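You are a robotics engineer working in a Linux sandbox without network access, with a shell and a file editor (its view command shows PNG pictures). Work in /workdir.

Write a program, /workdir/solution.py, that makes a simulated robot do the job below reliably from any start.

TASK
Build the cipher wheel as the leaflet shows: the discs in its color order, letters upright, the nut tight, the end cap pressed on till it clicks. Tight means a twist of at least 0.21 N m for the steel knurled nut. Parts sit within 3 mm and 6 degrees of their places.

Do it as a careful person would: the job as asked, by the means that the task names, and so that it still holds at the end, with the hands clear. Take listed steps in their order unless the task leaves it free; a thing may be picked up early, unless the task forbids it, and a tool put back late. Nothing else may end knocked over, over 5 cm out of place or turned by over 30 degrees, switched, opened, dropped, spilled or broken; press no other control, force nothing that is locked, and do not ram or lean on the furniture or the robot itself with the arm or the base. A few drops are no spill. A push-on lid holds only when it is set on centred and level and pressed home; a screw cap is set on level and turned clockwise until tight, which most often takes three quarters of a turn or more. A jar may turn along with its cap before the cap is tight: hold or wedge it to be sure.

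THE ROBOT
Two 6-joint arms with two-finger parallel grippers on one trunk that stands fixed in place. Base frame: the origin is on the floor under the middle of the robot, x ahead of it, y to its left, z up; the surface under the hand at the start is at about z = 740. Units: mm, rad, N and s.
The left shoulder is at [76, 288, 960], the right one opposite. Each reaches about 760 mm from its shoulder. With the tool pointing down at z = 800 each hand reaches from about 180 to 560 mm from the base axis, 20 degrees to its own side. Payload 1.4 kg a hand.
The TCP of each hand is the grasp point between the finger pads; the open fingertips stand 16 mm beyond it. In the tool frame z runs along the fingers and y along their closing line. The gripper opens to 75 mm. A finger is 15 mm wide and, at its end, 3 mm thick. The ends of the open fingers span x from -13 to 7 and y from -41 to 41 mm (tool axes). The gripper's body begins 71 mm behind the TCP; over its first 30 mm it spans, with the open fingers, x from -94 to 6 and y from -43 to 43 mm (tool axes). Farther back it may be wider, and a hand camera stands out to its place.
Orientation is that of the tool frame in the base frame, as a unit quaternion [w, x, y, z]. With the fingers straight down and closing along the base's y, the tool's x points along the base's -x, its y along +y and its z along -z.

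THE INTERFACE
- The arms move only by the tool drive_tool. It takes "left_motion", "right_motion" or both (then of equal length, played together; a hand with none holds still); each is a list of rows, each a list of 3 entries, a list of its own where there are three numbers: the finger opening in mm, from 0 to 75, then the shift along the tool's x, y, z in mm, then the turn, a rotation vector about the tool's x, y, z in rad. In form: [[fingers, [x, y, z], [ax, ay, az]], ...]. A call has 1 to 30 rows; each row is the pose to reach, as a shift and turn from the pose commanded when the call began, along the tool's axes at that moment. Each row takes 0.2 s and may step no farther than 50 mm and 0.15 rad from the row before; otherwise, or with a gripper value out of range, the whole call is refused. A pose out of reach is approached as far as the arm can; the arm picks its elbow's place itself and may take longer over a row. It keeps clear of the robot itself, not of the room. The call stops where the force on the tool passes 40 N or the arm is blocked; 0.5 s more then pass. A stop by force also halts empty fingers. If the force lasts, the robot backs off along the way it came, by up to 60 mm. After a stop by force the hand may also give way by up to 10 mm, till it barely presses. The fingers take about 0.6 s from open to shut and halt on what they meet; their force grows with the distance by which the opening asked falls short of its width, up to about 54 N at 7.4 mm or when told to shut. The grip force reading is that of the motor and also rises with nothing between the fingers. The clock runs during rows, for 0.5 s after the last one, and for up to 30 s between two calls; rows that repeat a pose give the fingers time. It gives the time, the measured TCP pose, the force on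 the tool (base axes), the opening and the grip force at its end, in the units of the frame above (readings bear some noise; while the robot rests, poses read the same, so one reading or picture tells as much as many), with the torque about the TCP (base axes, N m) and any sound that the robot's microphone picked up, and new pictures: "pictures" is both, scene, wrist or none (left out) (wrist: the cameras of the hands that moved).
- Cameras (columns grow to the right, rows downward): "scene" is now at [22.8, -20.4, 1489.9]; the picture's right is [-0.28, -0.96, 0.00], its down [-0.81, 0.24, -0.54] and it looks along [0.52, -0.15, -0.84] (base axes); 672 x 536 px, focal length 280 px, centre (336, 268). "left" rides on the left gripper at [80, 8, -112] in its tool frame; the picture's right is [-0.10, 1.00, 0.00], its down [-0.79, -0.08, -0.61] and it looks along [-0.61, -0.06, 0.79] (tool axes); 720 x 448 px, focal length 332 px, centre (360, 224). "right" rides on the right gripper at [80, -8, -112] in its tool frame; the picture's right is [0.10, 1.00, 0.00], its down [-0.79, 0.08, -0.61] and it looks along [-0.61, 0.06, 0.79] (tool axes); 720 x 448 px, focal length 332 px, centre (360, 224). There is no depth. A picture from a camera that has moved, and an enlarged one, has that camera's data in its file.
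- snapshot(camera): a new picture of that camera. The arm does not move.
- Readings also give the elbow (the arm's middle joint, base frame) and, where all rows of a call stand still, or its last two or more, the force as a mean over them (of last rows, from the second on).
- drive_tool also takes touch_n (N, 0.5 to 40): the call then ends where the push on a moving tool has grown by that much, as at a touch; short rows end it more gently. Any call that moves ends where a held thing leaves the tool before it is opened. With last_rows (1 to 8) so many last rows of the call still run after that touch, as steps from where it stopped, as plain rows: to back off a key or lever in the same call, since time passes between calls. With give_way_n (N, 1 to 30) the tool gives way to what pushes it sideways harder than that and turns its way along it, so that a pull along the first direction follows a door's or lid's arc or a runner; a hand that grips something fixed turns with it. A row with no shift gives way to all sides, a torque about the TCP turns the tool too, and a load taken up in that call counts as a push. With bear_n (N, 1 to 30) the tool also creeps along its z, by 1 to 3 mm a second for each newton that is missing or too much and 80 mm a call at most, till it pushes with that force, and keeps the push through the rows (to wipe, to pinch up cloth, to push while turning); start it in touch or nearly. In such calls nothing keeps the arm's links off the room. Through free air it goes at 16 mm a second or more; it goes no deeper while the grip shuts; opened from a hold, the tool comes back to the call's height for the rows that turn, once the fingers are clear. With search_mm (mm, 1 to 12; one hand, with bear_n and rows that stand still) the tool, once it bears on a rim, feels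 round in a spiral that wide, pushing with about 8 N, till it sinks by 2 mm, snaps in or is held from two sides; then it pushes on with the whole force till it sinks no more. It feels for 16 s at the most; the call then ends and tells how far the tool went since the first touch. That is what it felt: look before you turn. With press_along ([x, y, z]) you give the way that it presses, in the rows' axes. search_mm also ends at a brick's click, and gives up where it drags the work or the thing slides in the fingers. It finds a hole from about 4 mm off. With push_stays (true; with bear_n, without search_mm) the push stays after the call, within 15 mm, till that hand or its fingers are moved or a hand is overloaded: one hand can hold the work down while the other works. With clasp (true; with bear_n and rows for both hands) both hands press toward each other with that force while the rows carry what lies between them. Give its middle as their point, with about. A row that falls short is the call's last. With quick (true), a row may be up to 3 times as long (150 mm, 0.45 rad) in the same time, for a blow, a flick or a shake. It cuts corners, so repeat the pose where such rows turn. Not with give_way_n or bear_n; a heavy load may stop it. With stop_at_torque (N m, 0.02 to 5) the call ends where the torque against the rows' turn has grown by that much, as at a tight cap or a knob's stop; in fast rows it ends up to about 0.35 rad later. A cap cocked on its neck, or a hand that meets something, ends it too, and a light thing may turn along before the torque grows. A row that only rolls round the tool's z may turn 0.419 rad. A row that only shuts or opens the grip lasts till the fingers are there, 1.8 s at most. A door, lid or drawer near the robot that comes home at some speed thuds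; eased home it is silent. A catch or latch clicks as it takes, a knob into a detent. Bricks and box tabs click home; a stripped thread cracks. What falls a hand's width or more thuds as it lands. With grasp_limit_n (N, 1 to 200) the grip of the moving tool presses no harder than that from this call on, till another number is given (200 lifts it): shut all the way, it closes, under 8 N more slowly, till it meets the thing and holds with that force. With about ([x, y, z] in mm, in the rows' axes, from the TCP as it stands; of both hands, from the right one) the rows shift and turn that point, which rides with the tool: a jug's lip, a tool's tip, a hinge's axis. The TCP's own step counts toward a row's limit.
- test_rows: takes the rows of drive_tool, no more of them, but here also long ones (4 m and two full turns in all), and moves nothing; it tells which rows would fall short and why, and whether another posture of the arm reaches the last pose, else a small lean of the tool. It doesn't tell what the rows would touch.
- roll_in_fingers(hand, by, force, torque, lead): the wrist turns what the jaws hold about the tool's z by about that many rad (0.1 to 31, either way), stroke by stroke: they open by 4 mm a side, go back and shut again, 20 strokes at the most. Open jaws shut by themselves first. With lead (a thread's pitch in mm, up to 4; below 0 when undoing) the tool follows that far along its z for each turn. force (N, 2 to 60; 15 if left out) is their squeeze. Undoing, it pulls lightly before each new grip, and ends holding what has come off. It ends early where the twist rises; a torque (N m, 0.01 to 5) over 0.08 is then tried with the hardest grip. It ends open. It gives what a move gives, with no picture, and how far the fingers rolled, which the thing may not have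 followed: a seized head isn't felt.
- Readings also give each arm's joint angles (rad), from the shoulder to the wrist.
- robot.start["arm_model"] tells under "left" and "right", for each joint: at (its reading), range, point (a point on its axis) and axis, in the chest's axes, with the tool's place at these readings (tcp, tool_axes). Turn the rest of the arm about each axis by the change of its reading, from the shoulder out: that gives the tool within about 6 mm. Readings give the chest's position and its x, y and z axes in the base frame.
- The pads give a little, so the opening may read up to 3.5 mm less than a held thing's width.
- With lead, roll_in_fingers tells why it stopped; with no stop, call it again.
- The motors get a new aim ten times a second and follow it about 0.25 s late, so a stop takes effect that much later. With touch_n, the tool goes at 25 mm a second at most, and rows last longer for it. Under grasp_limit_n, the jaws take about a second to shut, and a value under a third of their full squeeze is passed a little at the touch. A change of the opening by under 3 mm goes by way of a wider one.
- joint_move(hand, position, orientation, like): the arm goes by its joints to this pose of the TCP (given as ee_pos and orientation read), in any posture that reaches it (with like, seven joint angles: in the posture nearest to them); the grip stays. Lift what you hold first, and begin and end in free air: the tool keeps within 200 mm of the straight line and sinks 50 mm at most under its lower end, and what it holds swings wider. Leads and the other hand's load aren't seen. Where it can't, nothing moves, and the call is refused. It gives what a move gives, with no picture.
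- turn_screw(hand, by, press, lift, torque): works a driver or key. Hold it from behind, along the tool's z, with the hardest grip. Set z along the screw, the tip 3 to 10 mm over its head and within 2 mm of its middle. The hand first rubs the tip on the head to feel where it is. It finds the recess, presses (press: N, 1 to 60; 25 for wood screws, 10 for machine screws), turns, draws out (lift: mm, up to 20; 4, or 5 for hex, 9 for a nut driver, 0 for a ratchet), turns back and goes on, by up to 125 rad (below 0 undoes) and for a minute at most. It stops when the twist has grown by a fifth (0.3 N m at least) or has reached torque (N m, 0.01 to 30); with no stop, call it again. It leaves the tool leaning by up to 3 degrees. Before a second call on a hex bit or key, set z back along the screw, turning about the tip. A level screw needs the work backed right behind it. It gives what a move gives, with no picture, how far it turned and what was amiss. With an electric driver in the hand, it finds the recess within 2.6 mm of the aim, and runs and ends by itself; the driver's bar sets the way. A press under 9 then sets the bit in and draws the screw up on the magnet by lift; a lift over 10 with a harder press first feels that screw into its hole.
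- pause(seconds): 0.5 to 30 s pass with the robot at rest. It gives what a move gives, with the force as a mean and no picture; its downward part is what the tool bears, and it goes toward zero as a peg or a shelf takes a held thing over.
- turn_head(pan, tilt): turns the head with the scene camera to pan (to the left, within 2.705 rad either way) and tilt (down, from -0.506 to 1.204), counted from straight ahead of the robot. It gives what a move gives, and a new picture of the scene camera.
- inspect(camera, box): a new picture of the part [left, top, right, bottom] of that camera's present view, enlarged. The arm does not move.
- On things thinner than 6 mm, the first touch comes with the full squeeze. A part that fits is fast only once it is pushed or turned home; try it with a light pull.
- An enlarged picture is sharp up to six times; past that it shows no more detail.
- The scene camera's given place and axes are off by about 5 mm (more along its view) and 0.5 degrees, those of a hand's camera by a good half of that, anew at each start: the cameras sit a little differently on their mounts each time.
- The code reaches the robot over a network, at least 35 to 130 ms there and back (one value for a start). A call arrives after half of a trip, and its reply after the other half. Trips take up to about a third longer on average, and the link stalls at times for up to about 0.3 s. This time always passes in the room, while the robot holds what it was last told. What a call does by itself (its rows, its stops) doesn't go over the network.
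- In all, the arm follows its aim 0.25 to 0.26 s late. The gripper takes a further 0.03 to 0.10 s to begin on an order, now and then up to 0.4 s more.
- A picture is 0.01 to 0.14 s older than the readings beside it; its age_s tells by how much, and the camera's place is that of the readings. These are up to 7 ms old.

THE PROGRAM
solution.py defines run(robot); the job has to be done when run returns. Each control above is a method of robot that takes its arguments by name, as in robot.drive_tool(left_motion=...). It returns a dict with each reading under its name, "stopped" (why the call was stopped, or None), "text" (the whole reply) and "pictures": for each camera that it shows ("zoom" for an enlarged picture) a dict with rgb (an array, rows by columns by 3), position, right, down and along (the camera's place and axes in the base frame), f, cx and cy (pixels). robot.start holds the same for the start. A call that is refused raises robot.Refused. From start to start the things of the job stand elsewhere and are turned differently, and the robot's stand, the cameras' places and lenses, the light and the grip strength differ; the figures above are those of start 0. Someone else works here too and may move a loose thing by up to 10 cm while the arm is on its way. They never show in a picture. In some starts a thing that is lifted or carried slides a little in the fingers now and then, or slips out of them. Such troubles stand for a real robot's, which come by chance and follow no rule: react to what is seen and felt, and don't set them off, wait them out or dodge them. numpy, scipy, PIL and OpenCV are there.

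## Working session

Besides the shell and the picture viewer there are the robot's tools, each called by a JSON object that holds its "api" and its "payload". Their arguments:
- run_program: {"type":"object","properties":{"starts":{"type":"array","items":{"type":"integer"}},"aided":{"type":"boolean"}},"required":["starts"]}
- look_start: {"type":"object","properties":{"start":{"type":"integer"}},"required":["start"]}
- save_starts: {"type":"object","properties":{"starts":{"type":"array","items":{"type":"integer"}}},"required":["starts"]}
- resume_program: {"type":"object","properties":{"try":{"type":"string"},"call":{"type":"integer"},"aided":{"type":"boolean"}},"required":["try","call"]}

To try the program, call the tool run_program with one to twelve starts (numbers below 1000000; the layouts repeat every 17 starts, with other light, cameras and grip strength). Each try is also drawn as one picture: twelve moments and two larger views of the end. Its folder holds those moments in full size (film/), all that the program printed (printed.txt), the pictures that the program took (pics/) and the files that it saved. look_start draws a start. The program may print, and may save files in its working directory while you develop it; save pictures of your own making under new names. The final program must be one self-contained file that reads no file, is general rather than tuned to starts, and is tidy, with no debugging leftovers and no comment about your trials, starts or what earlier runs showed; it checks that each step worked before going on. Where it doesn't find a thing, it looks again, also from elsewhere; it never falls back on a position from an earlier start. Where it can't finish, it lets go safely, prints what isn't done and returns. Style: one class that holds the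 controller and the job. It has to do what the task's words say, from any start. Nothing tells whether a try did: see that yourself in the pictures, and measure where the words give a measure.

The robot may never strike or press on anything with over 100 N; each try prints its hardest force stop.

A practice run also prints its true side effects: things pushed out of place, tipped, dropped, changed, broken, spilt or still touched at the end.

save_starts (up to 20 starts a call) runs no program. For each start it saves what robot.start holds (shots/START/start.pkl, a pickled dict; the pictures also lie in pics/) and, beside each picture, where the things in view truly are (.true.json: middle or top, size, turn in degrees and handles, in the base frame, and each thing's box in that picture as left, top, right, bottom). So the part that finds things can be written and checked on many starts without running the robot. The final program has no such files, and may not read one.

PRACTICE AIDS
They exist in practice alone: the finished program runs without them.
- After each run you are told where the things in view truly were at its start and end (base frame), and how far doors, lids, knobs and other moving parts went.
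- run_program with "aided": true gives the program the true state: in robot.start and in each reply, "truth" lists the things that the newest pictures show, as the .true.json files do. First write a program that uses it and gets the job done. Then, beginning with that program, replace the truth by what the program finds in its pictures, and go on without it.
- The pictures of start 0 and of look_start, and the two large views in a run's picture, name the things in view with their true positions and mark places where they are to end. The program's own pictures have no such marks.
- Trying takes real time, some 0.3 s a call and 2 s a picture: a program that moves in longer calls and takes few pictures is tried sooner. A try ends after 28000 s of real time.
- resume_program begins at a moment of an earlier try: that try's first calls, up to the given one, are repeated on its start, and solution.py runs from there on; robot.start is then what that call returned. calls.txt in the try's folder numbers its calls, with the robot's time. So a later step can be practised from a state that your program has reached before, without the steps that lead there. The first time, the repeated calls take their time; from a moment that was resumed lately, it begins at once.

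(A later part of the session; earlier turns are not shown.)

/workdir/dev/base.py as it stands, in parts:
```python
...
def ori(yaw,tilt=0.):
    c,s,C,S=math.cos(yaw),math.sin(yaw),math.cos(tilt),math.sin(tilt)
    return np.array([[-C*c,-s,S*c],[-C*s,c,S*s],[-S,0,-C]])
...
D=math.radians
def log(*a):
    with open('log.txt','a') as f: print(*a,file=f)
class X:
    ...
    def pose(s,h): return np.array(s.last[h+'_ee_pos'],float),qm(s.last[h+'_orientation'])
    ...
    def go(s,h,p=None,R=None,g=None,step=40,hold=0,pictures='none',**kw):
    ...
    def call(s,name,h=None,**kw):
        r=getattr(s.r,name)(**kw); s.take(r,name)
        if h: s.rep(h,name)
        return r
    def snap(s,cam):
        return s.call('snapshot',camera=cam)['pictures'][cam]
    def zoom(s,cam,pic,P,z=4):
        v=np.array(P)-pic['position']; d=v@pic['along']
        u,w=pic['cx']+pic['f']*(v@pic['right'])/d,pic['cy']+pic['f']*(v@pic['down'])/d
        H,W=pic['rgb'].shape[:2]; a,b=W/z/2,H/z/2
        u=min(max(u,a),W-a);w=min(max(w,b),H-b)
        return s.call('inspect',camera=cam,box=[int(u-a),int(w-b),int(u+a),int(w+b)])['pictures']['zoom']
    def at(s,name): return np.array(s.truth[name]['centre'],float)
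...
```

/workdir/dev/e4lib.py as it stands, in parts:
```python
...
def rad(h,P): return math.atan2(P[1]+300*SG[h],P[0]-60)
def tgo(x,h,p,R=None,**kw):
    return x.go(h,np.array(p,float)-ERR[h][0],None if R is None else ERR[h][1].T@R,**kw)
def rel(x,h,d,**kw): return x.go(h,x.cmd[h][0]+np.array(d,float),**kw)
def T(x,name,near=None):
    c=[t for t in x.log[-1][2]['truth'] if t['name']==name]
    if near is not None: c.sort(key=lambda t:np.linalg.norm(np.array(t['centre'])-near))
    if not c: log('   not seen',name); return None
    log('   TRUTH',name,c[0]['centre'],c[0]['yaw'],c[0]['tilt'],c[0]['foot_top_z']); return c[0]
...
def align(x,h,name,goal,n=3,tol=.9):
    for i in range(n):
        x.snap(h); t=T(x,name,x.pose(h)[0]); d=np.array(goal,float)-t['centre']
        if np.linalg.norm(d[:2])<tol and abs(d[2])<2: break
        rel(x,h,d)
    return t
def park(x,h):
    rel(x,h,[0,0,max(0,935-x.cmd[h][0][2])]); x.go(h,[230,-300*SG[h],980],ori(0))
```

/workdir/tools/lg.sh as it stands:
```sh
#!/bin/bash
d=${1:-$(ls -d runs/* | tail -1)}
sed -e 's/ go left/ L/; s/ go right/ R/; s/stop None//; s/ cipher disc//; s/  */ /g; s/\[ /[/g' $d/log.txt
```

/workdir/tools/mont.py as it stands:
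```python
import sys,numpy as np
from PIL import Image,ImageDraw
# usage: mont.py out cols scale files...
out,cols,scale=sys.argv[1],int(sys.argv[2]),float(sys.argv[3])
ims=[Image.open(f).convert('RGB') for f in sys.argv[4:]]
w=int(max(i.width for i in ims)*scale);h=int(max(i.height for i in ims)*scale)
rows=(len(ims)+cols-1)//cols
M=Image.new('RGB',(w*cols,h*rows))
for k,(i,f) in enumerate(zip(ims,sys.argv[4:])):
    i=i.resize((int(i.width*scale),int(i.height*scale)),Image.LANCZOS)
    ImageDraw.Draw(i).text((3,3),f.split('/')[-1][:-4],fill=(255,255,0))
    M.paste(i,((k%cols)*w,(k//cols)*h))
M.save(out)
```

```bash
cd /workdir; P=runs/010_start5/pics; python3 tools/mont.py view/a.png 3 0.8 $P/141_right.png $P/156_right.png $P/157_zoom.png $P/178_right.png $P/179_zoom.png $P/187_zoom.png
cat > dev/e6.py <<'E'
def touchpick(x,h,name,yaw,tilt,g,lift=1.5):
    P=x.at(name); R=ori(yaw,tilt); d=np.array([P[0],P[1],756])-R[:,2]*9*[1,1,0]
    tgo(x,h,[d[0],d[1],900],R,g=g); tgo(x,h,d+[0,0,25],pictures='wrist'); 
    rel(x,h,[0,0,-40],step=5,touch_n=4); x.cmd[h]=(np.r_[x.cmd[h][0][:2],x.pose(h)[0][2]],x.cmd[h][1])
    rel(x,h,[0,0,lift+1])
    x.go(h,g=0,hold=3,pictures='wrist')
    tgo(x,h,[d[0],d[1],910]); return R
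def down(x,h,dz,**kw):
    r=rel(x,h,[0,0,-dz],**kw); return r
def run(robot):
    x=X(robot)
    L,R='left','right'
    F=np.array([388,23.4,0]); a=D(-125)
    log('===== bridge')
    h=L; tilt=D(10)
    touchpick(x,h,'maple bridge',D(12),tilt,45)
    Rm=ori(D(-35),tilt)
    x.snap(h); T(x,'maple bridge')
    return
E
sed -i 's/touchpick(x,h,.maple bridge.,D(12),tilt,45)/touchpick(x,h,"maple bridge",D(-78),tilt,45)/' dev/e6.py
python3 - <<'E'
s=open('/workdir/dev/e6.py').read()
s=s[:s.index("    Rm=ori(D(-35)")]+'''    Rm=ori(D(-125),tilt)
    tgo(x,h,np.array([F[0],F[1],905])-Rm[:,2]*9,Rm)
    t=align(x,h,'maple bridge',[F[0],F[1],893],n=2)
    x.go(h,R=Rot.from_rotvec([0,0,D((55-t['yaw']+90)%180-90)]).as_matrix()@x.cmd[h][1])
    t=align(x,h,'maple bridge',[F[0],F[1],893],n=2)
    down(x,h,30,step=5,touch_n=6,pictures='wrist'); T(x,'maple bridge')
    down(x,h,22,step=3,touch_n=6,pictures='wrist'); T(x,'maple bridge')
    x.go(h,g=40,hold=3,pictures='wrist'); T(x,'maple bridge')
    rel(x,h,[0,0,60])
    log('===== nut')
    tgo(x,h,[300,200,920],ori(0))
    touchpick(x,h,'steel knurled nut',D(0),0,50,lift=3)
    Rm=ori(rad(h,F),0)
    tgo(x,h,np.array([F[0],F[1],905]),Rm)
    t=align(x,h,'steel knurled nut',[F[0],F[1],893],n=3)
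    down(x,h,40,step=4,touch_n=5,pictures='wrist'); T(x,'steel knurled nut')
    for i in range(3):
        r=x.call('roll_in_fingers',h,hand=h,by=6.3,force=15,torque=.25,lead=1.25)
        x.snap(h); T(x,'steel knurled nut'); T(x,'green iron foot'); T(x,'maple bridge')
'''
open('/workdir/dev/e6.py','w').write(s)
E
cat dev/base.py dev/e4lib.py dev/e6.py > solution.py
```

```text
(no output)
```

View /workdir/view/a.png

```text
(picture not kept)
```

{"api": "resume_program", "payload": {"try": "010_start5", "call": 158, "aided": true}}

```text
start 5: the program ran to its end; ended at 332 s after 41 calls; force stops 0; side effects: none; picture: runs/011_start5/film.png
truly, at the start (base frame, mm): green iron foot middle [388.0, 23.0, 810.0], turned -125.0 degrees; blue cipher disc middle [357.0, -122.0, 746.0], turned 87.0 degrees; yellow cipher disc middle [488.0, 286.0, 746.0], turned 118.0 degrees; red cipher disc middle [330.0, 156.0, 746.0], turned 178.0 degrees; white cipher disc middle [504.0, 58.0, 746.0], turned 157.0 degrees; purple cipher disc middle [496.0, 186.0, 746.0], turned -7.0 degrees; orange cipher disc middle [287.0, -97.0, 746.0], turned 172.0 degrees; teal cipher disc middle [397.0, 153.0, 746.0], turned -86.0 degrees; brass post middle [447.0, -115.0, 799.0], turned 68.0 degrees; brass post middle [430.0, -160.0, 799.0], turned 68.0 degrees; maple bridge middle [276.0, 40.0, 745.0], turned 102.0 degrees; steel knurled nut middle [326.0, 308.0, 747.0], turned 136.0 degrees; white end cap middle [358.0, 237.0, 750.0], turned 29.0 degrees; post holder middle [438.0, -137.0, 748.0], turned -112.0 degrees; brass thumb nut middle [375.0, 344.0, 747.0], turned 90.0 degrees; brass thumb nut middle [355.0, 398.0, 747.0], turned 90.0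 degrees
truly, at the end (base frame, mm): green iron foot middle [388.0, 24.0, 810.0], turned -125.0 degrees; blue cipher disc middle [360.0, -112.0, 746.0], turned 95.0 degrees; yellow cipher disc middle [388.0, 23.0, 763.0], turned 79.0 degrees; red cipher disc middle [388.0, 23.0, 775.0], turned 167.0 degrees; white cipher disc middle [388.0, 23.0, 787.0], turned 149.0 degrees; purple cipher disc middle [388.0, 23.0, 799.0], turned -30.0 degrees; orange cipher disc middle [388.0, 23.0, 811.0], turned -180.0 degrees; teal cipher disc middle [388.0, 24.0, 823.0], turned -98.0 degrees; brass post middle [411.0, 56.0, 800.0], turned 54.0 degrees; brass post middle [365.0, -9.0, 800.0], turned 74.0 degrees; maple bridge middle [388.0, 23.0, 848.0], turned 55.0 degrees; steel knurled nut middle [388.0, 24.0, 864.0], turned 95.0 degrees; white end cap middle [358.0, 237.0, 750.0], turned 29.0 degrees; post holder middle [438.0, -138.0, 748.0], turned -112.0 degrees; cipher leaflet middle [387.0, -421.0, 873.0], turned -92.0 degrees; hole punch lever middle [602.0, -250.0, 795.0], turned to -0.0 degrees (shut 0.0, open 27.0)
truly, parts that move: hole punch lever turns from 0 (shut) to 27 (open) degrees: -0 at the start, -0 to -0 on the way, -0 at the end
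```

```bash
cd /workdir; tools/lg.sh | sed 's/err .*F \[/F [/' | cut -c1-300; d=$(ls -d runs/* | tail -1); tail -8 $d/calls.txt; ls $d/pics/*png | xargs -n1 basename | tr '\n' ' '
```

```text
===== bridge
1 L t 200.3 p [271.5 38.1 905. ] F [-1.0, 1.8, -1.0] M [0.0, 0.02, 0.02] gap 44.9 0.1 
2 L t 201.5 p [272.3 37.4 786.1] F [-0.9, 0.1, 1.3] M [-0.01, 0.0, -0.02] gap 44.9 0.1 
3 L t 203.8 p [271.9 37.9 759. ] F [1.0, -1.4, 1.3] M [0.03, 0.09, 0.02] gap 44.9 0.0 stop stopped in row 8 (left hand): the force on the tool changed by as much as was asked; the commanded pose now lies on the row's line, as far along as the tool got
 >> ["stopped in row 8 (left hand): the force on the tool changed by as much as was asked; the commanded pose now lies on the row's line, as far along as the tool got"]
4 L t 204.8 p [271.3 38.3 760.3] F [0.0, 0.0, -0.7] M [0.01, 0.01, 0.04] gap 44.9 0.1 
5 L t 206.8 p [271.7 38.6 760.7] F [0.7, -0.7, 1.2] M [0.02, -0.01, 0.0] gap 23.0 58.8 
6 L t 208.2 p [271.4 39. 913.5] F [0.7, 0.5, -1.0] M [0.0, -0.01, 0.02] gap 23.0 59.3 
7 L t 209.9 p [383.6 21.8 918.5] F [-2.1, 1.3, -1.0] M [0.01, 0.0, 0.01] gap 23.0 59.7 
 TRUTH maple bridge [378.0, 24.0, 903.0] 55.0 0 [898.0, 908.0]
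9 L t 210.8 p [393.8 20.9 909.3] F [-2.0, 0.7, -0.3] M [-0.01, 0.02, 0.0] gap 23.0 58.6 
 TRUTH maple bridge [388.0, 22.0, 894.0] 55.0 0 [888.0, 899.0]
11 L t 211.7 p [393.3 22.3 907.3] F [0.7, -1.4, -0.3] M [0.01, -0.02, 0.0] gap 23.0 59.3 
12 L t 212.5 p [393.3 22.4 907.2] F [1.3, -1.2, -1.1] M [0.01, 0.01, -0.02] gap 23.0 58.8 
 TRUTH maple bridge [387.0, 24.0, 891.0] 55.0 0 [886.0, 896.0]
14 L t 213.4 p [395.6 21.3 909.8] F [-1.6, 0.9, -0.4] M [0.02, -0.02, 0.0] gap 23.0 59.5 
 TRUTH maple bridge [389.0, 23.0, 894.0] 55.0 0 [889.0, 899.0]
16 L t 214.3 p [394.2 22.5 908.1] F [1.2, -1.1, -0.1] M [0.03, 0.0, 0.03] gap 23.0 59.1 
17 L t 216.1 p [394.8 21.5 879.6] F [-0.5, 0.1, -0.4] M [-0.01, -0.03, 0.0] gap 23.0 58.8 
 TRUTH maple bridge [389.0, 23.0, 864.0] 55.0 0 [859.0, 869.0]
18 L t 218.4 p [394.1 22.2 864.1] F [-1.7, 1.6, 0.3] M [0.02, 0.02, 0.0] gap 23.0 59.0 stop stopped in row 8 (left hand): the force on the tool changed by as much as was asked; the commanded pose now lies on the row's line, as far along as the tool got
 >> ["stopped in row 8 (left hand): the force on the tool changed by as much as was asked; the commanded pose now lies on the row's line, as far along as the tool got"]
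 TRUTH maple bridge [388.0, 24.0, 848.0] 55.0 0 [843.0, 853.0]
19 L t 220.1 p [394.6 22.4 863.7] F [-1.0, 0.3, 0.8] M [0.0, 0.02, 0.04] gap 40.0 0.1 
 TRUTH maple bridge [388.0, 24.0, 848.0] 55.0 0 [843.0, 853.0]
20 L t 221.1 p [394.6 21.9 921.7] F [-0.6, 0.1, -0.7] M [0.02, 0.01, 0.01] gap 40.0 0.0 
===== nut
21 L t 224.9 p [296.8 195. 922.8] F [1.1, -0.8, 0.3] M [0.03, 0.03, -0.01] gap 40.0 0.1 
22 L t 226.1 p [321.7 305.2 902.7] F [-1.3, 0.9, 0.2] M [0.04, 0.02, 0.02] gap 50.0 0.2 
23 L t 227.3 p [323.1 304.6 783.7] F [0.5, 0.3, 0.6] M [0.03, -0.01, -0.02] gap 50.0 0.0 
24 L t 229.4 p [322.7 305.3 756.1] F [1.3, -0.7, 0.9] M [0.06, 0.01, 0.02] gap 50.0 0.0 stop stopped in row 8 (left hand): the force on the tool changed by as much as was asked; the commanded pose now lies on the row's line, as far along as the tool got
 >> ["stopped in row 8 (left hand): the force on the tool changed by as much as was asked; the commanded pose now lies on the row's line, as far along as the tool got"]
25 L t 230.2 p [322.4 304.9 758.9] F [-0.3, 0.3, 0.3] M [-0.02, -0.03, -0.03] gap 50.0 0.0 
26 L t 231.8 p [322.8 303.8 759.3] F [0.6, -0.7, 0.0] M [0.03, 0.0, -0.01] gap 28.3 59.2 
27 L t 233.2 p [320.4 303.4 913.7] F [0.7, -0.2, -1.1] M [-0.01, -0.03, 0.02] gap 28.3 59.2 
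28 L t 235.4 p [383.4 18.4 912.1] F [-1.9, 2.2, -2.0] M [-0.01, -0.02, 0.03] gap 28.3 59.0 
 TRUTH steel knurled nut [385.0, 20.0, 898.0] 95.0 3 [890.0, 906.0]
30 L t 236.3 p [385.8 22.3 907.3] F [-0.4, 0.7, -0.8] M [0.0, 0.0, 0.01] gap 28.3 59.4 
 TRUTH steel knurled nut [386.0, 24.0, 893.0] 95.0 3 [885.0, 901.0]
32 L t 237.2 p [388.1 21.6 907.1] F [-2.3, 1.7, -1.4] M [0.0, 0.01, 0.02] gap 28.3 58.7 
 TRUTH steel knurled nut [389.0, 23.0, 893.0] 95.0 3 [885.0, 901.0]
34 L t 238.1 p [386.7 22. 906. ] F [0.8, -0.9, -0.9] M [0.0, -0.01, 0.01] gap 28.3 59.3 
35 L t 240.5 p [386.6 20.7 881.1] F [-3.0, 0.9, -1.0] M [-0.09, -0.16, -0.02] gap 28.3 59.3 stop stopped in row 9 (left hand): the force on the tool changed by as much as was asked; the commanded pose now lies on the row's line, as far along as the tool got
 >> ["stopped in row 9 (left hand): the force on the tool changed by as much as was asked; the commanded pose now lies on the row's line, as far along as the tool got"]
 TRUTH steel knurled nut [388.0, 23.0, 867.0] 95.0 0 [860.0, 874.0]
36 roll_in_fingers left t 269.3 p [388.3 18.6 883.2] F [-0.1, 0.6, -0.1] M [-0.03, 0.03, 0.0] gap 44.8 0.0 
 >> ['fingers rolled: 6.301', 'strokes: 4']
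 TRUTH steel knurled nut [388.0, 23.0, 866.0] 95.0 0 [859.0, 873.0]
 TRUTH green iron foot [388.0, 23.0, 810.0] -125.0 0 [740.0, 881.0]
 TRUTH maple bridge [388.0, 23.0, 848.0] 55.0 0 [843.0, 853.0]
38 roll_in_fingers left t 301.0 p [387.5 18.1 885.3] F [-1.0, -0.6, 0.6] M [-0.03, 0.0, 0.03] gap 44.8 0.1 
 >> ['fingers rolled: 6.301', 'strokes: 4']
 TRUTH steel knurled nut [388.0, 24.0, 865.0] 95.0 0 [858.0, 872.0]
 TRUTH green iron foot [388.0, 24.0, 810.0] -125.0 0 [740.0, 881.0]
 TRUTH maple bridge [388.0, 23.0, 848.0] 55.0 0 [843.0, 853.0]
40 roll_in_fingers left t 331.5 p [388.3 18.7 886.6] F [-0.4, 1.2, -0.3] M [0.03, 0.02, 0.0] gap 44.4 0.0 
 >> ['fingers rolled: 6.301', 'strokes: 4']
 TRUTH steel knurled nut [388.0, 24.0, 864.0] 95.0 0 [857.0, 871.0]
 TRUTH green iron foot [388.0, 24.0, 810.0] -125.0 0 [740.0, 881.0]
 TRUTH maple bridge [388.0, 23.0, 848.0] 55.0 0 [843.0, 853.0]
192 238.1 s drive_tool
193 240.5 s drive_tool
194 269.3 s roll_in_fingers
195 269.4 s snapshot
196 301.0 s roll_in_fingers
197 301.1 s snapshot
198 331.5 s roll_in_fingers
199 331.6 s snapshot
189_zoom.png 191_left.png 195_left.png 198_left.png 200_left.png 204_left.png 206_left.png 208_left.png 209_left.png 210_left.png 215_left.png 218_left.png 221_left.png 223_left.png 226_left.png 228_left.png 231_left.png 234_left.png 237_left.png 
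```

```bash
cd /workdir; python3 - <<'E'
s=open('/workdir/dev/e6.py').read()
s=s[:s.index("def run(")]+'''
def run(robot):
    x=X(robot)
    L,R='left','right'; h=L
    F=np.array([388,23.4,0]); a=D(-125); x.g[h]=45
    rel(x,h,[-1,2.5,-10])
    for i in range(3):
        r=x.call('roll_in_fingers',h,hand=h,by=14,force=15,torque=.25,lead=1.25)
        x.cmd[h]=x.pose(h)
        x.snap(h); T(x,'steel knurled nut'); T(x,'green iron foot'); T(x,'maple bridge')
        log(r['text'][-400:], {k:v for k,v in r.items() if not k.startswith(('left','right','text','truth','chest'))})
        if r['stopped'] or 'twist' in r['text']: break
    log('== own twist')
    x.go(h,g=0,hold=3)
    R0=x.cmd[h][1]
    for i in range(6):
        x.go(h,R=Rot.from_rotvec([0,0,-.03*(i+1)]).as_matrix()@R0,hold=2,pictures='wrist'); T(x,'steel knurled nut'); T(x,'green iron foot')
    x.go(h,g=45,hold=3)
    rel(x,h,[0,0,45])
    log('===== cap')
    tgo(x,h,[300,200,920],ori(0))
    touchpick(x,h,'white end cap',D(0),D(10),40,lift=7)
    Rm=ori(rad(h,F),D(10))
    tgo(x,h,np.array([F[0],F[1],910]),Rm)
    t=align(x,h,'white end cap',[F[0],F[1],896],n=3)
    pic=x.snap(h); x.zoom(h,pic,[F[0],F[1],885],4)
    down(x,h,30,step=3,touch_n=5,pictures='wrist'); T(x,'white end cap')
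    for i in range(5):
        r=down(x,h,4,step=2,hold=2,pictures='wrist'); T(x,'white end cap')
        if 'click' in r['text']: log({k:v for k,v in r.items() if not k.startswith(('left','right','text','truth','chest','pic'))}); break
    x.go(h,g=40,hold=3,pictures='wrist'); T(x,'white end cap')
    park(x,h); pic=x.snap('scene'); x.zoom('scene',pic,F+[0,0,830],6)
'''
open('/workdir/dev/e7.py','w').write(s)
E
cat dev/base.py dev/e4lib.py dev/e7.py > solution.py
```

```text
(no output)
```

{"api": "resume_program", "payload": {"try": "011_start5", "call": 199, "aided": true}}

```text
start 5: the program ran to its end; ended at 566 s after 40 calls; force stops 0; side effects: none; picture: runs/012_start5/film.png
truly, at the start (base frame, mm): green iron foot middle [388.0, 23.0, 810.0], turned -125.0 degrees; blue cipher disc middle [357.0, -122.0, 746.0], turned 87.0 degrees; yellow cipher disc middle [488.0, 286.0, 746.0], turned 118.0 degrees; red cipher disc middle [330.0, 156.0, 746.0], turned 178.0 degrees; white cipher disc middle [504.0, 58.0, 746.0], turned 157.0 degrees; purple cipher disc middle [496.0, 186.0, 746.0], turned -7.0 degrees; orange cipher disc middle [287.0, -97.0, 746.0], turned 172.0 degrees; teal cipher disc middle [397.0, 153.0, 746.0], turned -86.0 degrees; brass post middle [447.0, -115.0, 799.0], turned 68.0 degrees; brass post middle [430.0, -160.0, 799.0], turned 68.0 degrees; maple bridge middle [276.0, 40.0, 745.0], turned 102.0 degrees; steel knurled nut middle [326.0, 308.0, 747.0], turned 136.0 degrees; white end cap middle [358.0, 237.0, 750.0], turned 29.0 degrees; post holder middle [438.0, -137.0, 748.0], turned -112.0 degrees; brass thumb nut middle [375.0, 344.0, 747.0], turned 90.0 degrees; brass thumb nut middle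 [355.0, 398.0, 747.0], turned 90.0 degrees
truly, at the end (base frame, mm): green iron foot middle [387.0, 24.0, 810.0], turned -126.0 degrees; blue cipher disc middle [360.0, -112.0, 746.0], turned 95.0 degrees; yellow cipher disc middle [388.0, 24.0, 763.0], turned 78.0 degrees; red cipher disc middle [387.0, 23.0, 775.0], turned 166.0 degrees; white cipher disc middle [387.0, 24.0, 787.0], turned 149.0 degrees; purple cipher disc middle [387.0, 24.0, 799.0], turned -30.0 degrees; orange cipher disc middle [387.0, 24.0, 811.0], turned 180.0 degrees; teal cipher disc middle [387.0, 24.0, 823.0], turned -99.0 degrees; brass post middle [411.0, 56.0, 800.0], turned 53.0 degrees; brass post middle [364.0, -9.0, 800.0], turned 73.0 degrees; maple bridge middle [388.0, 23.0, 848.0], turned 55.0 degrees; steel knurled nut middle [387.0, 24.0, 860.0], turned 78.0 degrees; white end cap middle [387.0, 24.0, 881.0], turned -12.0 degrees; cipher leaflet middle [387.0, -421.0, 873.0], turned -92.0 degrees; brass thumb nut middle [375.0, 344.0, 747.0], turned 90.0 degrees; brass thumb nut middle [355.0, 398.0, 747.0], turned 90.0 degrees
```

```bash
cd /workdir; tools/lg.sh | sed 's/err .*F \[/F [/; s/stop stopped.*/STOP/' | grep -vE "^(left_|right_|chest|head|\.|[0-9.]+,)" | cut -c1-260; d=$(ls -d runs/* | tail -1); ls $d/pics/*png | xargs -n1 basename | tr '\n' ' '
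```

```text
1 L t 405.0 p [388. 21.8 875. ] F [1.1, -1.0, -0.2] M [0.0, -0.05, 0.0] gap 44.3 0.1 
2 roll_in_fingers left t 470.3 p [387.6 19.8 875.3] F [-0.1, -0.3, -0.5] M [0.01, 0.03, 0.01] gap 44.9 0.1 
 >> ['fingers rolled: 13.998', 'strokes: 6']
 TRUTH steel knurled nut [388.0, 23.0, 861.0] 44.0 0 [854.0, 868.0]
 TRUTH green iron foot [388.0, 23.0, 810.0] -125.0 0 [740.0, 881.0]
 TRUTH maple bridge [388.0, 23.0, 848.0] 55.0 0 [843.0, 853.0]
stops so far: 1, the hardest at 40 N
fingers rolled: 13.998
strokes: 6 {'stopped': None, 't': 470.3, 'head pan, tilt': [0.099, 1.1], 'stops so far': '1, the hardest at 40 N', 'fingers rolled': 13.998, 'strokes': 6, 'pictures': {}}
4 roll_in_fingers left t 526.8 p [388.7 21.3 878.9] F [0.2, -1.0, -0.1] M [0.0, 0.0, -0.03] gap 67.1 0.1 stop the twist at the wrist rose to the torque asked for
 >> ['fingers rolled: 6.824', 'strokes: 6', 'stopped: the twist at the wrist rose to the torque asked for']
 TRUTH steel knurled nut [388.0, 24.0, 860.0] 86.0 0 [853.0, 867.0]
 TRUTH green iron foot [388.0, 24.0, 810.0] -125.0 0 [740.0, 881.0]
 TRUTH maple bridge [388.0, 23.0, 848.0] 55.0 0 [843.0, 853.0]
ger_gap: 24.0
stops so far: 1, the hardest at 40 N
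fingers rolled: 6.824
strokes: 6
stopped: the twist at the wrist rose to the torque asked for {'stopped': 'the twist at the wrist rose to the torque asked for', 't': 526.8, 'head pan, tilt': [0.099, 1.1], 'stops so far': '1, the hardest at 40 N', 'fingers rolled': 6.824, 'strokes': 6, 'pictur
== own twist
6 L t 528.7 p [388.6 21. 878.8] F [-1.1, -1.0, -1.3] M [-0.19, -0.18, 0.03] gap 27.8 59.3 
7 L t 529.9 p [388.7 21.1 878.8] F [-1.9, 0.9, -0.2] M [-0.21, -0.21, 0.18] gap 27.8 59.5 
 TRUTH steel knurled nut [388.0, 24.0, 860.0] 85.0 0 [853.0, 867.0]
 TRUTH green iron foot [388.0, 24.0, 811.0] -125.0 0 [740.0, 881.0]
8 L t 531.1 p [389. 21. 878.7] F [-2.6, 0.3, -0.3] M [-0.22, -0.24, 0.19] gap 27.8 58.8 
 TRUTH steel knurled nut [388.0, 23.0, 860.0] 84.0 0 [853.0, 867.0]
 TRUTH green iron foot [388.0, 24.0, 811.0] -125.0 0 [740.0, 881.0]
9 L t 532.3 p [388.6 20.8 878.7] F [-2.2, 0.3, -0.3] M [-0.11, -0.12, 0.23] gap 27.8 58.8 
 TRUTH steel knurled nut [388.0, 24.0, 860.0] 83.0 0 [853.0, 867.0]
 TRUTH green iron foot [388.0, 24.0, 810.0] -125.0 0 [740.0, 881.0]
10 L t 533.5 p [388.6 20.5 878.7] F [-0.6, 0.8, -0.5] M [-0.21, -0.11, 0.25] gap 27.8 58.9 
 TRUTH steel knurled nut [388.0, 24.0, 860.0] 81.0 0 [853.0, 867.0]
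 TRUTH green iron foot [388.0, 24.0, 810.0] -125.0 0 [740.0, 881.0]
11 L t 534.7 p [388.4 20.9 878.4] F [-1.1, -0.6, -0.9] M [0.36, 0.21, 0.25] gap 27.8 59.2 
 TRUTH steel knurled nut [387.0, 24.0, 860.0] 80.0 0 [853.0, 867.0]
 TRUTH green iron foot [387.0, 24.0, 811.0] -126.0 0 [740.0, 881.0]
12 L t 535.9 p [388.3 20.5 878.5] F [-1.3, 1.0, 0.0] M [-0.19, -0.06, 0.35] gap 27.8 59.0 
 TRUTH steel knurled nut [387.0, 24.0, 860.0] 78.0 0 [853.0, 867.0]
 TRUTH green iron foot [387.0, 24.0, 810.0] -126.0 0 [740.0, 881.0]
13 L t 537.6 p [388.9 21. 879. ] F [0.0, -0.5, 0.0] M [-0.02, 0.0, -0.03] gap 44.8 0.2 
14 L t 538.5 p [388.5 20.5 922.6] F [0.4, 1.5, -0.6] M [-0.02, 0.0, -0.02] gap 44.8 0.2 
===== cap
15 L t 540.1 p [294.6 194.6 924.5] F [-0.7, 0.1, -0.3] M [0.01, -0.02, 0.02] gap 44.8 0.0 
16 L t 541.1 p [351.9 232.4 905. ] F [-0.6, 0.0, 0.3] M [-0.02, 0.01, 0.03] gap 39.7 0.0 
17 L t 542.3 p [352.3 233.4 785.8] F [0.4, -1.2, 1.2] M [-0.01, 0.0, 0.04] gap 39.7 0.1 
18 L t 544.5 p [351.8 232.4 758. ] F [0.4, -0.2, 0.1] M [-0.01, -0.03, -0.01] gap 39.7 0.2 STOP
 >> ["stopped in row 8 (left hand): the force on the tool changed by as much as was asked; the commanded pose now lies on the row's line, as far along as the tool got"]
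19 L t 545.3 p [351.3 232.4 764.6] F [-0.3, 1.2, -0.3] M [0.02, -0.05, 0.0] gap 39.7 0.1 
20 L t 546.9 p [351.9 232.5 765.6] F [-1.1, 0.0, 1.2] M [0.02, 0.0, 0.0] gap 14.4 58.4 
21 L t 548.4 p [350.5 234.8 913.7] F [0.4, 0.2, -1.7] M [-0.02, -0.04, 0.02] gap 14.4 59.0 
22 L t 550.1 p [382.1 22.1 915.9] F [-2.7, 1.7, -0.7] M [-0.02, 0.0, 0.04] gap 14.4 59.0 
 TRUTH white end cap [386.0, 22.0, 900.0] -11.0 1 [890.0, 910.0]
24 L t 551.0 p [384.1 22.3 912.3] F [-1.9, 1.1, -1.5] M [0.01, -0.01, 0.02] gap 14.4 59.5 
 TRUTH white end cap [387.0, 22.0, 896.0] -11.0 1 [886.0, 906.0]
26 L t 551.9 p [384.8 23.6 911.5] F [0.2, -0.5, 0.8] M [0.03, 0.0, -0.02] gap 14.4 58.9 
 TRUTH white end cap [388.0, 23.0, 895.0] -11.0 1 [885.0, 905.0]
30 L t 554.2 p [384.4 23.7 898.6] F [-1.3, 1.2, -0.2] M [0.02, 0.03, 0.04] gap 14.4 59.6 STOP
 >> ["stopped in row 7 (left hand): the force on the tool changed by as much as was asked; the commanded pose now lies on the row's line, as far along as the tool got"]
 TRUTH white end cap [388.0, 24.0, 882.0] -11.0 0 [872.0, 892.0]
31 L t 555.6 p [384.1 23.7 897.4] F [0.4, -0.7, 8.4] M [-0.02, 0.02, 0.03] gap 14.4 59.2 
 TRUTH white end cap [388.0, 24.0, 882.0] -11.0 0 [872.0, 892.0]
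32 L t 557.0 p [384.2 23.9 896. ] F [-2.0, 1.1, 9.7] M [0.02, -0.01, 0.0] gap 14.4 58.9 
 >> ['heard: snap']
 TRUTH white end cap [387.0, 24.0, 881.0] -11.0 0 [871.0, 891.0]
33 L t 558.5 p [383.9 23.6 895.1] F [-0.8, -0.7, 17.8] M [0.04, 0.0, 0.05] gap 14.4 59.1 
 TRUTH white end cap [387.0, 24.0, 881.0] -12.0 0 [871.0, 891.0]
34 L t 559.9 p [384.2 24.3 894.5] F [-1.9, 0.0, 22.9] M [0.0, 0.03, 0.02] gap 14.4 59.0 
 TRUTH white end cap [387.0, 24.0, 881.0] -12.0 0 [871.0, 891.0]
35 L t 561.3 p [382.7 24.6 892.5] F [-3.2, 2.2, 25.5] M [-0.04, 0.01, -0.01] gap 14.4 58.9 
 TRUTH white end cap [387.0, 24.0, 881.0] -12.0 0 [871.0, 891.0]
36 L t 562.9 p [385.2 23.2 880.8] F [0.0, 0.2, 0.2] M [0.03, 0.0, -0.02] gap 39.5 0.1 
 TRUTH white end cap [387.0, 24.0, 881.0] -12.0 0 [871.0, 891.0]
37 L t 563.9 p [385.1 23.8 932.9] F [0.3, -0.3, -1.3] M [-0.04, 0.0, 0.04] gap 39.5 0.1 
38 L t 566.1 p [232.8 301.4 978.8] F [1.2, 0.2, 0.9] M [-0.01, 0.01, 0.03] gap 39.5 0.0 
238_left.png 242_left.png 245_left.png 247_left.png 248_left.png 249_left.png 250_left.png 251_left.png 252_left.png 257_left.png 260_left.png 263_left.png 265_left.png 267_left.png 268_left.png 269_zoom.png 270_left.png 271_left.png 273_left.png 274_left.png 275_left.png 276_left.png 277_left.png 280_scene.png 281_zoom.png 
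```

```bash
cd /workdir; cat > dev/e8.py <<'E'
def run(robot):
    x=X(robot)
    for h,sg in (('left',1),('right',-1)):
        c=x.cmd[h][0]
        x.go(h,[200,sg*min(abs(c[1]),400),1010],ori(0))
        x.go(h,[130,sg*490,1010],ori(sg*D(60)))
    pic=x.call('turn_head',pan=0,tilt=1.08)['pictures']['scene']
    for y in (260,-170): x.zoom('scene',pic,[420,y,750],3.2)
    pic=x.call('turn_head',pan=-.8,tilt=.95)['pictures']['scene']
    x.zoom('scene',pic,[420,-530,850],2.4)
E
cat dev/base.py dev/e8.py > solution.py
```

```text
(no output)
```

{"api": "run_program", "payload": {"starts": [17,18,19,20,21,23], "aided": true}}

```text
start 17: the program ran to its end; ended at 10 s after 9 calls; force stops 0; side effects: none; picture: runs/013_start17/film.png
truly, at the start (base frame, mm): green iron foot middle [563.0, -113.0, 810.0], turned -43.0 degrees; blue cipher disc middle [342.0, -312.0, 746.0], turned 98.0 degrees; yellow cipher disc middle [562.0, 109.0, 746.0], turned 169.0 degrees; red cipher disc middle [423.0, -38.0, 746.0], turned -57.0 degrees; white cipher disc middle [427.0, -309.0, 746.0], turned -28.0 degrees; purple cipher disc middle [533.0, 25.0, 746.0], turned -126.0 degrees; orange cipher disc middle [421.0, -176.0, 746.0], turned -170.0 degrees; teal cipher disc middle [483.0, 120.0, 746.0], turned -17.0 degrees; brass post middle [508.0, -255.0, 799.0], turned 97.0 degrees; brass post middle [513.0, -303.0, 799.0], turned 97.0 degrees; maple bridge middle [341.0, -152.0, 745.0], turned -104.0 degrees; steel knurled nut middle [349.0, 27.0, 747.0], turned 113.0 degrees; white end cap middle [378.0, 93.0, 750.0], turned 123.0 degrees; red stamp handle middle [360.0, 370.0, 768.0], turned -90.0 degrees; letter block middle [375.0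, 500.0, 756.0], turned -90.0 degrees; letter frame middle [424.0, 370.0, 765.0], turned -90.0 degrees
truly, at the end (base frame, mm): green iron foot middle [563.0, -113.0, 810.0], turned -43.0 degrees; blue cipher disc middle [342.0, -312.0, 746.0], turned 98.0 degrees; yellow cipher disc middle [562.0, 109.0, 746.0], turned 169.0 degrees; red cipher disc middle [423.0, -38.0, 746.0], turned -57.0 degrees; white cipher disc middle [427.0, -309.0, 746.0], turned -28.0 degrees; purple cipher disc middle [533.0, 25.0, 746.0], turned -126.0 degrees; orange cipher disc middle [421.0, -176.0, 746.0], turned -170.0 degrees; teal cipher disc middle [483.0, 120.0, 746.0], turned -17.0 degrees; brass post middle [508.0, -255.0, 799.0], turned 97.0 degrees; brass post middle [513.0, -303.0, 799.0], turned 97.0 degrees; maple bridge middle [341.0, -152.0, 745.0], turned -104.0 degrees; steel knurled nut middle [349.0, 27.0, 747.0], turned 113.0 degrees; white end cap middle [378.0, 93.0, 750.0], turned 123.0 degrees; letter block middle [375.0, 500.0, 756.0], turned -90.0 degrees; red stamp handle middle [360.0, 370.0, 768.0], turned -90.0 degrees; cipher leaflet middle [459.0, -576.0, 873.0], turned -91.0 degrees

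start 18: the program ran to its end; ended at 10 s after 9 calls; force stops 0; side effects: none; picture: runs/013_start18/film.png
truly, at the start (base frame, mm): green iron foot middle [358.0, 106.0, 810.0], turned -91.0 degrees; blue cipher disc middle [258.0, -101.0, 746.0], turned 61.0 degrees; yellow cipher disc middle [456.0, 332.0, 746.0], turned -151.0 degrees; red cipher disc middle [231.0, 96.0, 746.0], turned -101.0 degrees; white cipher disc middle [342.0, -38.0, 746.0], turned -135.0 degrees; purple cipher disc middle [444.0, 182.0, 746.0], turned 80.0 degrees; orange cipher disc middle [257.0, -6.0, 746.0], turned -60.0 degrees; teal cipher disc middle [348.0, 242.0, 746.0], turned 52.0 degrees; brass post middle [419.0, -33.0, 799.0], turned 83.0 degrees; brass post middle [413.0, -80.0, 799.0], turned 83.0 degrees; maple bridge middle [233.0, 199.0, 745.0], turned -72.0 degrees; steel knurled nut middle [257.0, 300.0, 747.0], turned -38.0 degrees; white end cap middle [242.0, 408.0, 750.0], turned 129.0 degrees; post holder middle [416.0, -56.0, 748.0], turned -97.0 degrees; brass thumb nut middle [325.0, 394.0, 747.0], turned 90.0 degrees; letter block middle [380.0, 440.0, 756.0], turned -87.0 degrees
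truly, at the end (base frame, mm): green iron foot middle [358.0, 106.0, 810.0], turned -91.0 degrees; blue cipher disc middle [258.0, -101.0, 746.0], turned 61.0 degrees; yellow cipher disc middle [456.0, 332.0, 746.0], turned -151.0 degrees; red cipher disc middle [231.0, 96.0, 746.0], turned -101.0 degrees; white cipher disc middle [342.0, -38.0, 746.0], turned -135.0 degrees; purple cipher disc middle [444.0, 182.0, 746.0], turned 80.0 degrees; orange cipher disc middle [257.0, -6.0, 746.0], turned -60.0 degrees; teal cipher disc middle [348.0, 242.0, 746.0], turned 52.0 degrees; brass post middle [419.0, -33.0, 799.0], turned 83.0 degrees; brass post middle [413.0, -80.0, 799.0], turned 83.0 degrees; maple bridge middle [233.0, 199.0, 745.0], turned -72.0 degrees; steel knurled nut middle [257.0, 300.0, 747.0], turned -38.0 degrees; cipher leaflet middle [359.0, -385.0, 873.0], turned -93.0 degrees; brass thumb nut middle [305.0, 448.0, 747.0], turned 90.0 degrees; brass thumb nut middle [325.0, 394.0, 747.0], turned 90.0 degrees; letter frame middle [324.0, 570.0, 765.0], turned -90.0 degrees

start 19: the program ran to its end; ended at 9 s after 9 calls; force stops 0; side effects: none; picture: runs/013_start19/film.png
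truly, at the start (base frame, mm): green iron foot middle [548.0, -35.0, 810.0], turned -20.0 degrees; blue cipher disc middle [430.0, -152.0, 746.0], turned -30.0 degrees; yellow cipher disc middle [562.0, 246.0, 746.0], turned -174.0 degrees; red cipher disc middle [395.0, 252.0, 746.0], turned 173.0 degrees; white cipher disc middle [377.0, -59.0, 746.0], turned 4.0 degrees; purple cipher disc middle [589.0, 77.0, 746.0], turned 101.0 degrees; orange cipher disc middle [367.0, 84.0, 746.0], turned -177.0 degrees; teal cipher disc middle [411.0, 174.0, 746.0], turned 54.0 degrees; brass post middle [598.0, -134.0, 799.0], turned 75.0 degrees; brass post middle [585.0, -180.0, 799.0], turned 75.0 degrees; maple bridge middle [404.0, -230.0, 745.0], turned 178.0 degrees; steel knurled nut middle [445.0, 71.0, 747.0], turned 156.0 degrees; white end cap middle [503.0, 193.0, 750.0], turned -49.0 degrees; brass thumb nut middle [475.0, 294.0, 747.0], turned 90.0 degrees; brass thumb nut middle [455.0, 348.0, 747.0], turned 90.0 degrees; letter block middle [530.0, 340.0, 756.0], turned -87.0 degrees
truly, at the end (base frame, mm): green iron foot middle [548.0, -35.0, 810.0], turned -20.0 degrees; blue cipher disc middle [430.0, -152.0, 746.0], turned -30.0 degrees; yellow cipher disc middle [562.0, 246.0, 746.0], turned -174.0 degrees; red cipher disc middle [395.0, 252.0, 746.0], turned 173.0 degrees; white cipher disc middle [377.0, -59.0, 746.0], turned 4.0 degrees; purple cipher disc middle [589.0, 77.0, 746.0], turned 101.0 degrees; orange cipher disc middle [367.0, 84.0, 746.0], turned -177.0 degrees; teal cipher disc middle [411.0, 174.0, 746.0], turned 54.0 degrees; brass post middle [598.0, -134.0, 799.0], turned 75.0 degrees; brass post middle [585.0, -180.0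, 799.0], turned 75.0 degrees; maple bridge middle [404.0, -230.0, 745.0], turned 178.0 degrees; steel knurled nut middle [445.0, 71.0, 747.0], turned 156.0 degrees; white end cap middle [503.0, 193.0, 750.0], turned -49.0 degrees; red stamp handle middle [410.0, 470.0, 768.0], turned -90.0 degrees; brass thumb nut middle [455.0, 348.0, 747.0], turned 90.0 degrees; brass thumb nut middle [475.0, 294.0, 747.0], turned 90.0 degrees

start 20: the program ran to its end; ended at 9 s after 9 calls; force stops 0; side effects: none; picture: runs/013_start20/film.png
truly, at the start (base frame, mm): green iron foot middle [553.0, 46.0, 810.0], turned -24.0 degrees; blue cipher disc middle [355.0, -158.0, 746.0], turned 25.0 degrees; yellow cipher disc middle [325.0, 248.0, 746.0], turned 93.0 degrees; red cipher disc middle [424.0, 93.0, 746.0], turned -98.0 degrees; white cipher disc middle [537.0, -99.0, 746.0], turned -161.0 degrees; purple cipher disc middle [366.0, 170.0, 746.0], turned 69.0 degrees; orange cipher disc middle [440.0, -102.0, 746.0], turned -28.0 degrees; teal cipher disc middle [500.0, 181.0, 746.0], turned -15.0 degrees; brass post middle [438.0, 19.0, 799.0], turned 93.0 degrees; brass post middle [440.0, -29.0, 799.0], turned 93.0 degrees; maple bridge middle [346.0, -14.0, 745.0], turned -100.0 degrees; steel knurled nut middle [566.0, 298.0, 747.0], turned 120.0 degrees; white end cap middle [397.0, 287.0, 750.0], turned 85.0 degrees; brass thumb nut middle [425.0, 344.0, 747.0], turned 90.0 degrees; post holder middle [439.0, -5.0, 748.0], turned -87.0 degrees; brass thumb nut middle [405.0, 398.0, 747.0], turned 90.0 degrees
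truly, at the end (base frame, mm): green iron foot middle [553.0, 46.0, 810.0], turned -24.0 degrees; blue cipher disc middle [355.0, -158.0, 746.0], turned 25.0 degrees; yellow cipher disc middle [325.0, 248.0, 746.0], turned 93.0 degrees; red cipher disc middle [424.0, 93.0, 746.0], turned -98.0 degrees; white cipher disc middle [537.0, -99.0, 746.0], turned -161.0 degrees; purple cipher disc middle [366.0, 170.0, 746.0], turned 69.0 degrees; orange cipher disc middle [440.0, -102.0, 746.0], turned -28.0 degrees; teal cipher disc middle [500.0, 181.0, 746.0], turned -15.0 degrees; brass post middle [438.0, 19.0, 799.0], turned 93.0 degrees; brass post middle [440.0, -29.0, 799.0], turned 93.0 degrees; maple bridge middle [346.0, -14.0, 745.0], turned -100.0 degrees; steel knurled nut middle [566.0, 298.0, 747.0], turned 120.0 degrees; white end cap middle [397.0, 287.0, 750.0], turned 85.0 degrees; red stamp handle middle [360.0, 520.0, 768.0], turned -90.0 degrees; cipher leaflet middle [447.0, -432.0, 873.0], turned -95.0 degrees; brass thumb nut middle [405.0, 398.0, 747.0], turned 90.0 degrees

start 21: the program ran to its end; ended at 10 s after 9 calls; force stops 0; side effects: none; picture: runs/013_start21/film.png
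truly, at the start (base frame, mm): green iron foot middle [403.0, 101.0, 810.0], turned 179.0 degrees; blue cipher disc middle [238.0, -113.0, 746.0], turned 87.0 degrees; yellow cipher disc middle [414.0, 255.0, 746.0], turned -176.0 degrees; red cipher disc middle [461.0, 372.0, 746.0], turned 97.0 degrees; white cipher disc middle [353.0, -102.0, 746.0], turned -141.0 degrees; purple cipher disc middle [277.0, 279.0, 746.0], turned 2.0 degrees; orange cipher disc middle [299.0, -14.0, 746.0], turned -21.0 degrees; teal cipher disc middle [223.0, 128.0, 746.0], turned 1.0 degrees; brass post middle [449.0, -31.0, 799.0], turned 108.0 degrees; brass post middle [463.0, -77.0, 799.0], turned 108.0 degrees; maple bridge middle [302.0, 91.0, 745.0], turned -87.0 degrees; steel knurled nut middle [314.0, 188.0, 747.0], turned 59.0 degrees; white end cap middle [403.0, 306.0, 750.0], turned 92.0 degrees; brass thumb nut middle [325.0, 394.0, 747.0], turned 90.0 degrees; brass thumb nut middle [305.0, 448.0, 747.0], turned 90.0 degrees; letter block middle [380.0, 440.0, 756.0], turned -87.0 degrees
truly, at the end (base frame, mm): green iron foot middle [403.0, 101.0, 810.0], turned 179.0 degrees; blue cipher disc middle [238.0, -113.0, 746.0], turned 87.0 degrees; yellow cipher disc middle [414.0, 255.0, 746.0], turned -176.0 degrees; red cipher disc middle [461.0, 372.0, 746.0], turned 97.0 degrees; white cipher disc middle [353.0, -102.0, 746.0], turned -141.0 degrees; purple cipher disc middle [277.0, 279.0, 746.0], turned 2.0 degrees; orange cipher disc middle [299.0, -14.0, 746.0], turned -21.0 degrees; teal cipher disc middle [223.0, 128.0, 746.0], turned 1.0 degrees; brass post middle [449.0, -31.0, 799.0], turned 108.0 degrees; brass post middle [463.0, -77.0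, 799.0], turned 108.0 degrees; maple bridge middle [302.0, 91.0, 745.0], turned -87.0 degrees; steel knurled nut middle [314.0, 188.0, 747.0], turned 59.0 degrees; white end cap middle [403.0, 306.0, 750.0], turned 92.0 degrees; cipher leaflet middle [328.0, -380.0, 873.0], turned -89.0 degrees; red stamp handle middle [260.0, 570.0, 768.0], turned -90.0 degrees; brass thumb nut middle [305.0, 448.0, 747.0], turned 90.0 degrees

start 23: the program ran to its end; ended at 9 s after 9 calls; force stops 0; side effects: none; picture: runs/013_start23/film.png
truly, at the start (base frame, mm): green iron foot middle [520.0, -6.0, 810.0], turned -62.0 degrees; blue cipher disc middle [329.0, -223.0, 746.0], turned 96.0 degrees; yellow cipher disc middle [515.0, 191.0, 746.0], turned -105.0 degrees; red cipher disc middle [537.0, 305.0, 746.0], turned 106.0 degrees; white cipher disc middle [337.0, -151.0, 746.0], turned -89.0 degrees; purple cipher disc middle [491.0, 111.0, 746.0], turned 12.0 degrees; orange cipher disc middle [456.0, -204.0, 746.0], turned -94.0 degrees; teal cipher disc middle [395.0, 230.0, 746.0], turned -109.0 degrees; brass post middle [517.0, -132.0, 799.0], turned 101.0 degrees; brass post middle [526.0, -179.0, 799.0], turned 101.0 degrees; maple bridge middle [371.0, -27.0, 745.0], turned 98.0 degrees; steel knurled nut middle [390.0, 82.0, 747.0], turned 177.0 degrees; white end cap middle [324.0, -53.0, 750.0], turned -22.0 degrees; brass thumb nut middle [425.0, 294.0, 747.0], turned 90.0 degrees; post holder middle [522.0, -156.0, 748.0], turned -79.0 degrees; brass thumb nut middle [405.0, 348.0, 747.0], turned 90.0 degrees
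truly, at the end (base frame, mm): green iron foot middle [520.0, -6.0, 810.0], turned -62.0 degrees; blue cipher disc middle [329.0, -223.0, 746.0], turned 96.0 degrees; yellow cipher disc middle [515.0, 191.0, 746.0], turned -105.0 degrees; red cipher disc middle [537.0, 305.0, 746.0], turned 106.0 degrees; white cipher disc middle [337.0, -151.0, 746.0], turned -89.0 degrees; purple cipher disc middle [491.0, 111.0, 746.0], turned 12.0 degrees; orange cipher disc middle [456.0, -204.0, 746.0], turned -94.0 degrees; teal cipher disc middle [395.0, 230.0, 746.0], turned -109.0 degrees; brass post middle [517.0, -132.0, 799.0], turned 101.0 degrees; brass post middle [526.0, -179.0, 799.0], turned 101.0 degrees; maple bridge middle [371.0, -27.0, 745.0], turned 98.0 degrees; steel knurled nut middle [390.0, 82.0, 747.0], turned 177.0 degrees; white end cap middle [324.0, -53.0, 750.0], turned -22.0 degrees; brass thumb nut middle [405.0, 348.0, 747.0], turned 90.0 degrees; brass thumb nut middle [425.0, 294.0, 747.0], turned 90.0 degrees; red stamp handle middle [360.0, 470.0, 768.0], turned -90.0 degrees
```

```bash
cd /workdir; ls -l --time-style=full-iso runs/*/film.png | tail -6 | cut -c30-; grep -h ">>" runs/01[3-9]*/log.txt; python3 tools/mont.py view/a.png 3 1 $(for d in runs/01[3-8]*; do ls $d/pics/*zoom.png | tail -1; done)
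```

```text
697 1970-01-01 00:00:00.000000000 +0000 runs/013_start17/film.png
844 1970-01-01 00:00:00.000000000 +0000 runs/013_start18/film.png
423 1970-01-01 00:00:00.000000000 +0000 runs/013_start19/film.png
116 1970-01-01 00:00:00.000000000 +0000 runs/013_start20/film.png
499 1970-01-01 00:00:00.000000000 +0000 runs/013_start21/film.png
241 1970-01-01 00:00:00.000000000 +0000 runs/013_start23/film.png
    >> ['right hand out of reach, approached as far as the arm can: row 6 (row 6: joint 4 at its end (1 is at the shoulder); short by 27.0 mm and 0.07 rad)']
    >> ['left hand out of reach, approached as far as the arm can: row 4 (row 4: joint 4 at its end (1 is at the shoulder); short by 31.0 mm and 0.105 rad)']
    >> ['right hand out of reach, approached as far as the arm can: row 5 (row 5: joint 4 at its end (1 is at the shoulder); short by 38.0 mm and 0.105 rad)']
    >> ['right hand out of reach, approached as far as the arm can: row 5 (row 5: joint 4 at its end (1 is at the shoulder); short by 10.0 mm and 0.017 rad)']
    >> ['right hand out of reach, approached as far as the arm can: row 6 (row 6: joint 4 at its end (1 is at the shoulder); short by 21.0 mm and 0.052 rad)']
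    >> ['left hand out of reach, approached as far as the arm can: row 5 (row 5: joint 4 at its end (1 is at the shoulder); short by 29.0 mm and 0.087 rad)']
    >> ['right hand out of reach, approached as far as the arm can: row 4 (row 4: joint 4 at its end (1 is at the shoulder); short by 36.0 mm and 0.122 rad)']
```

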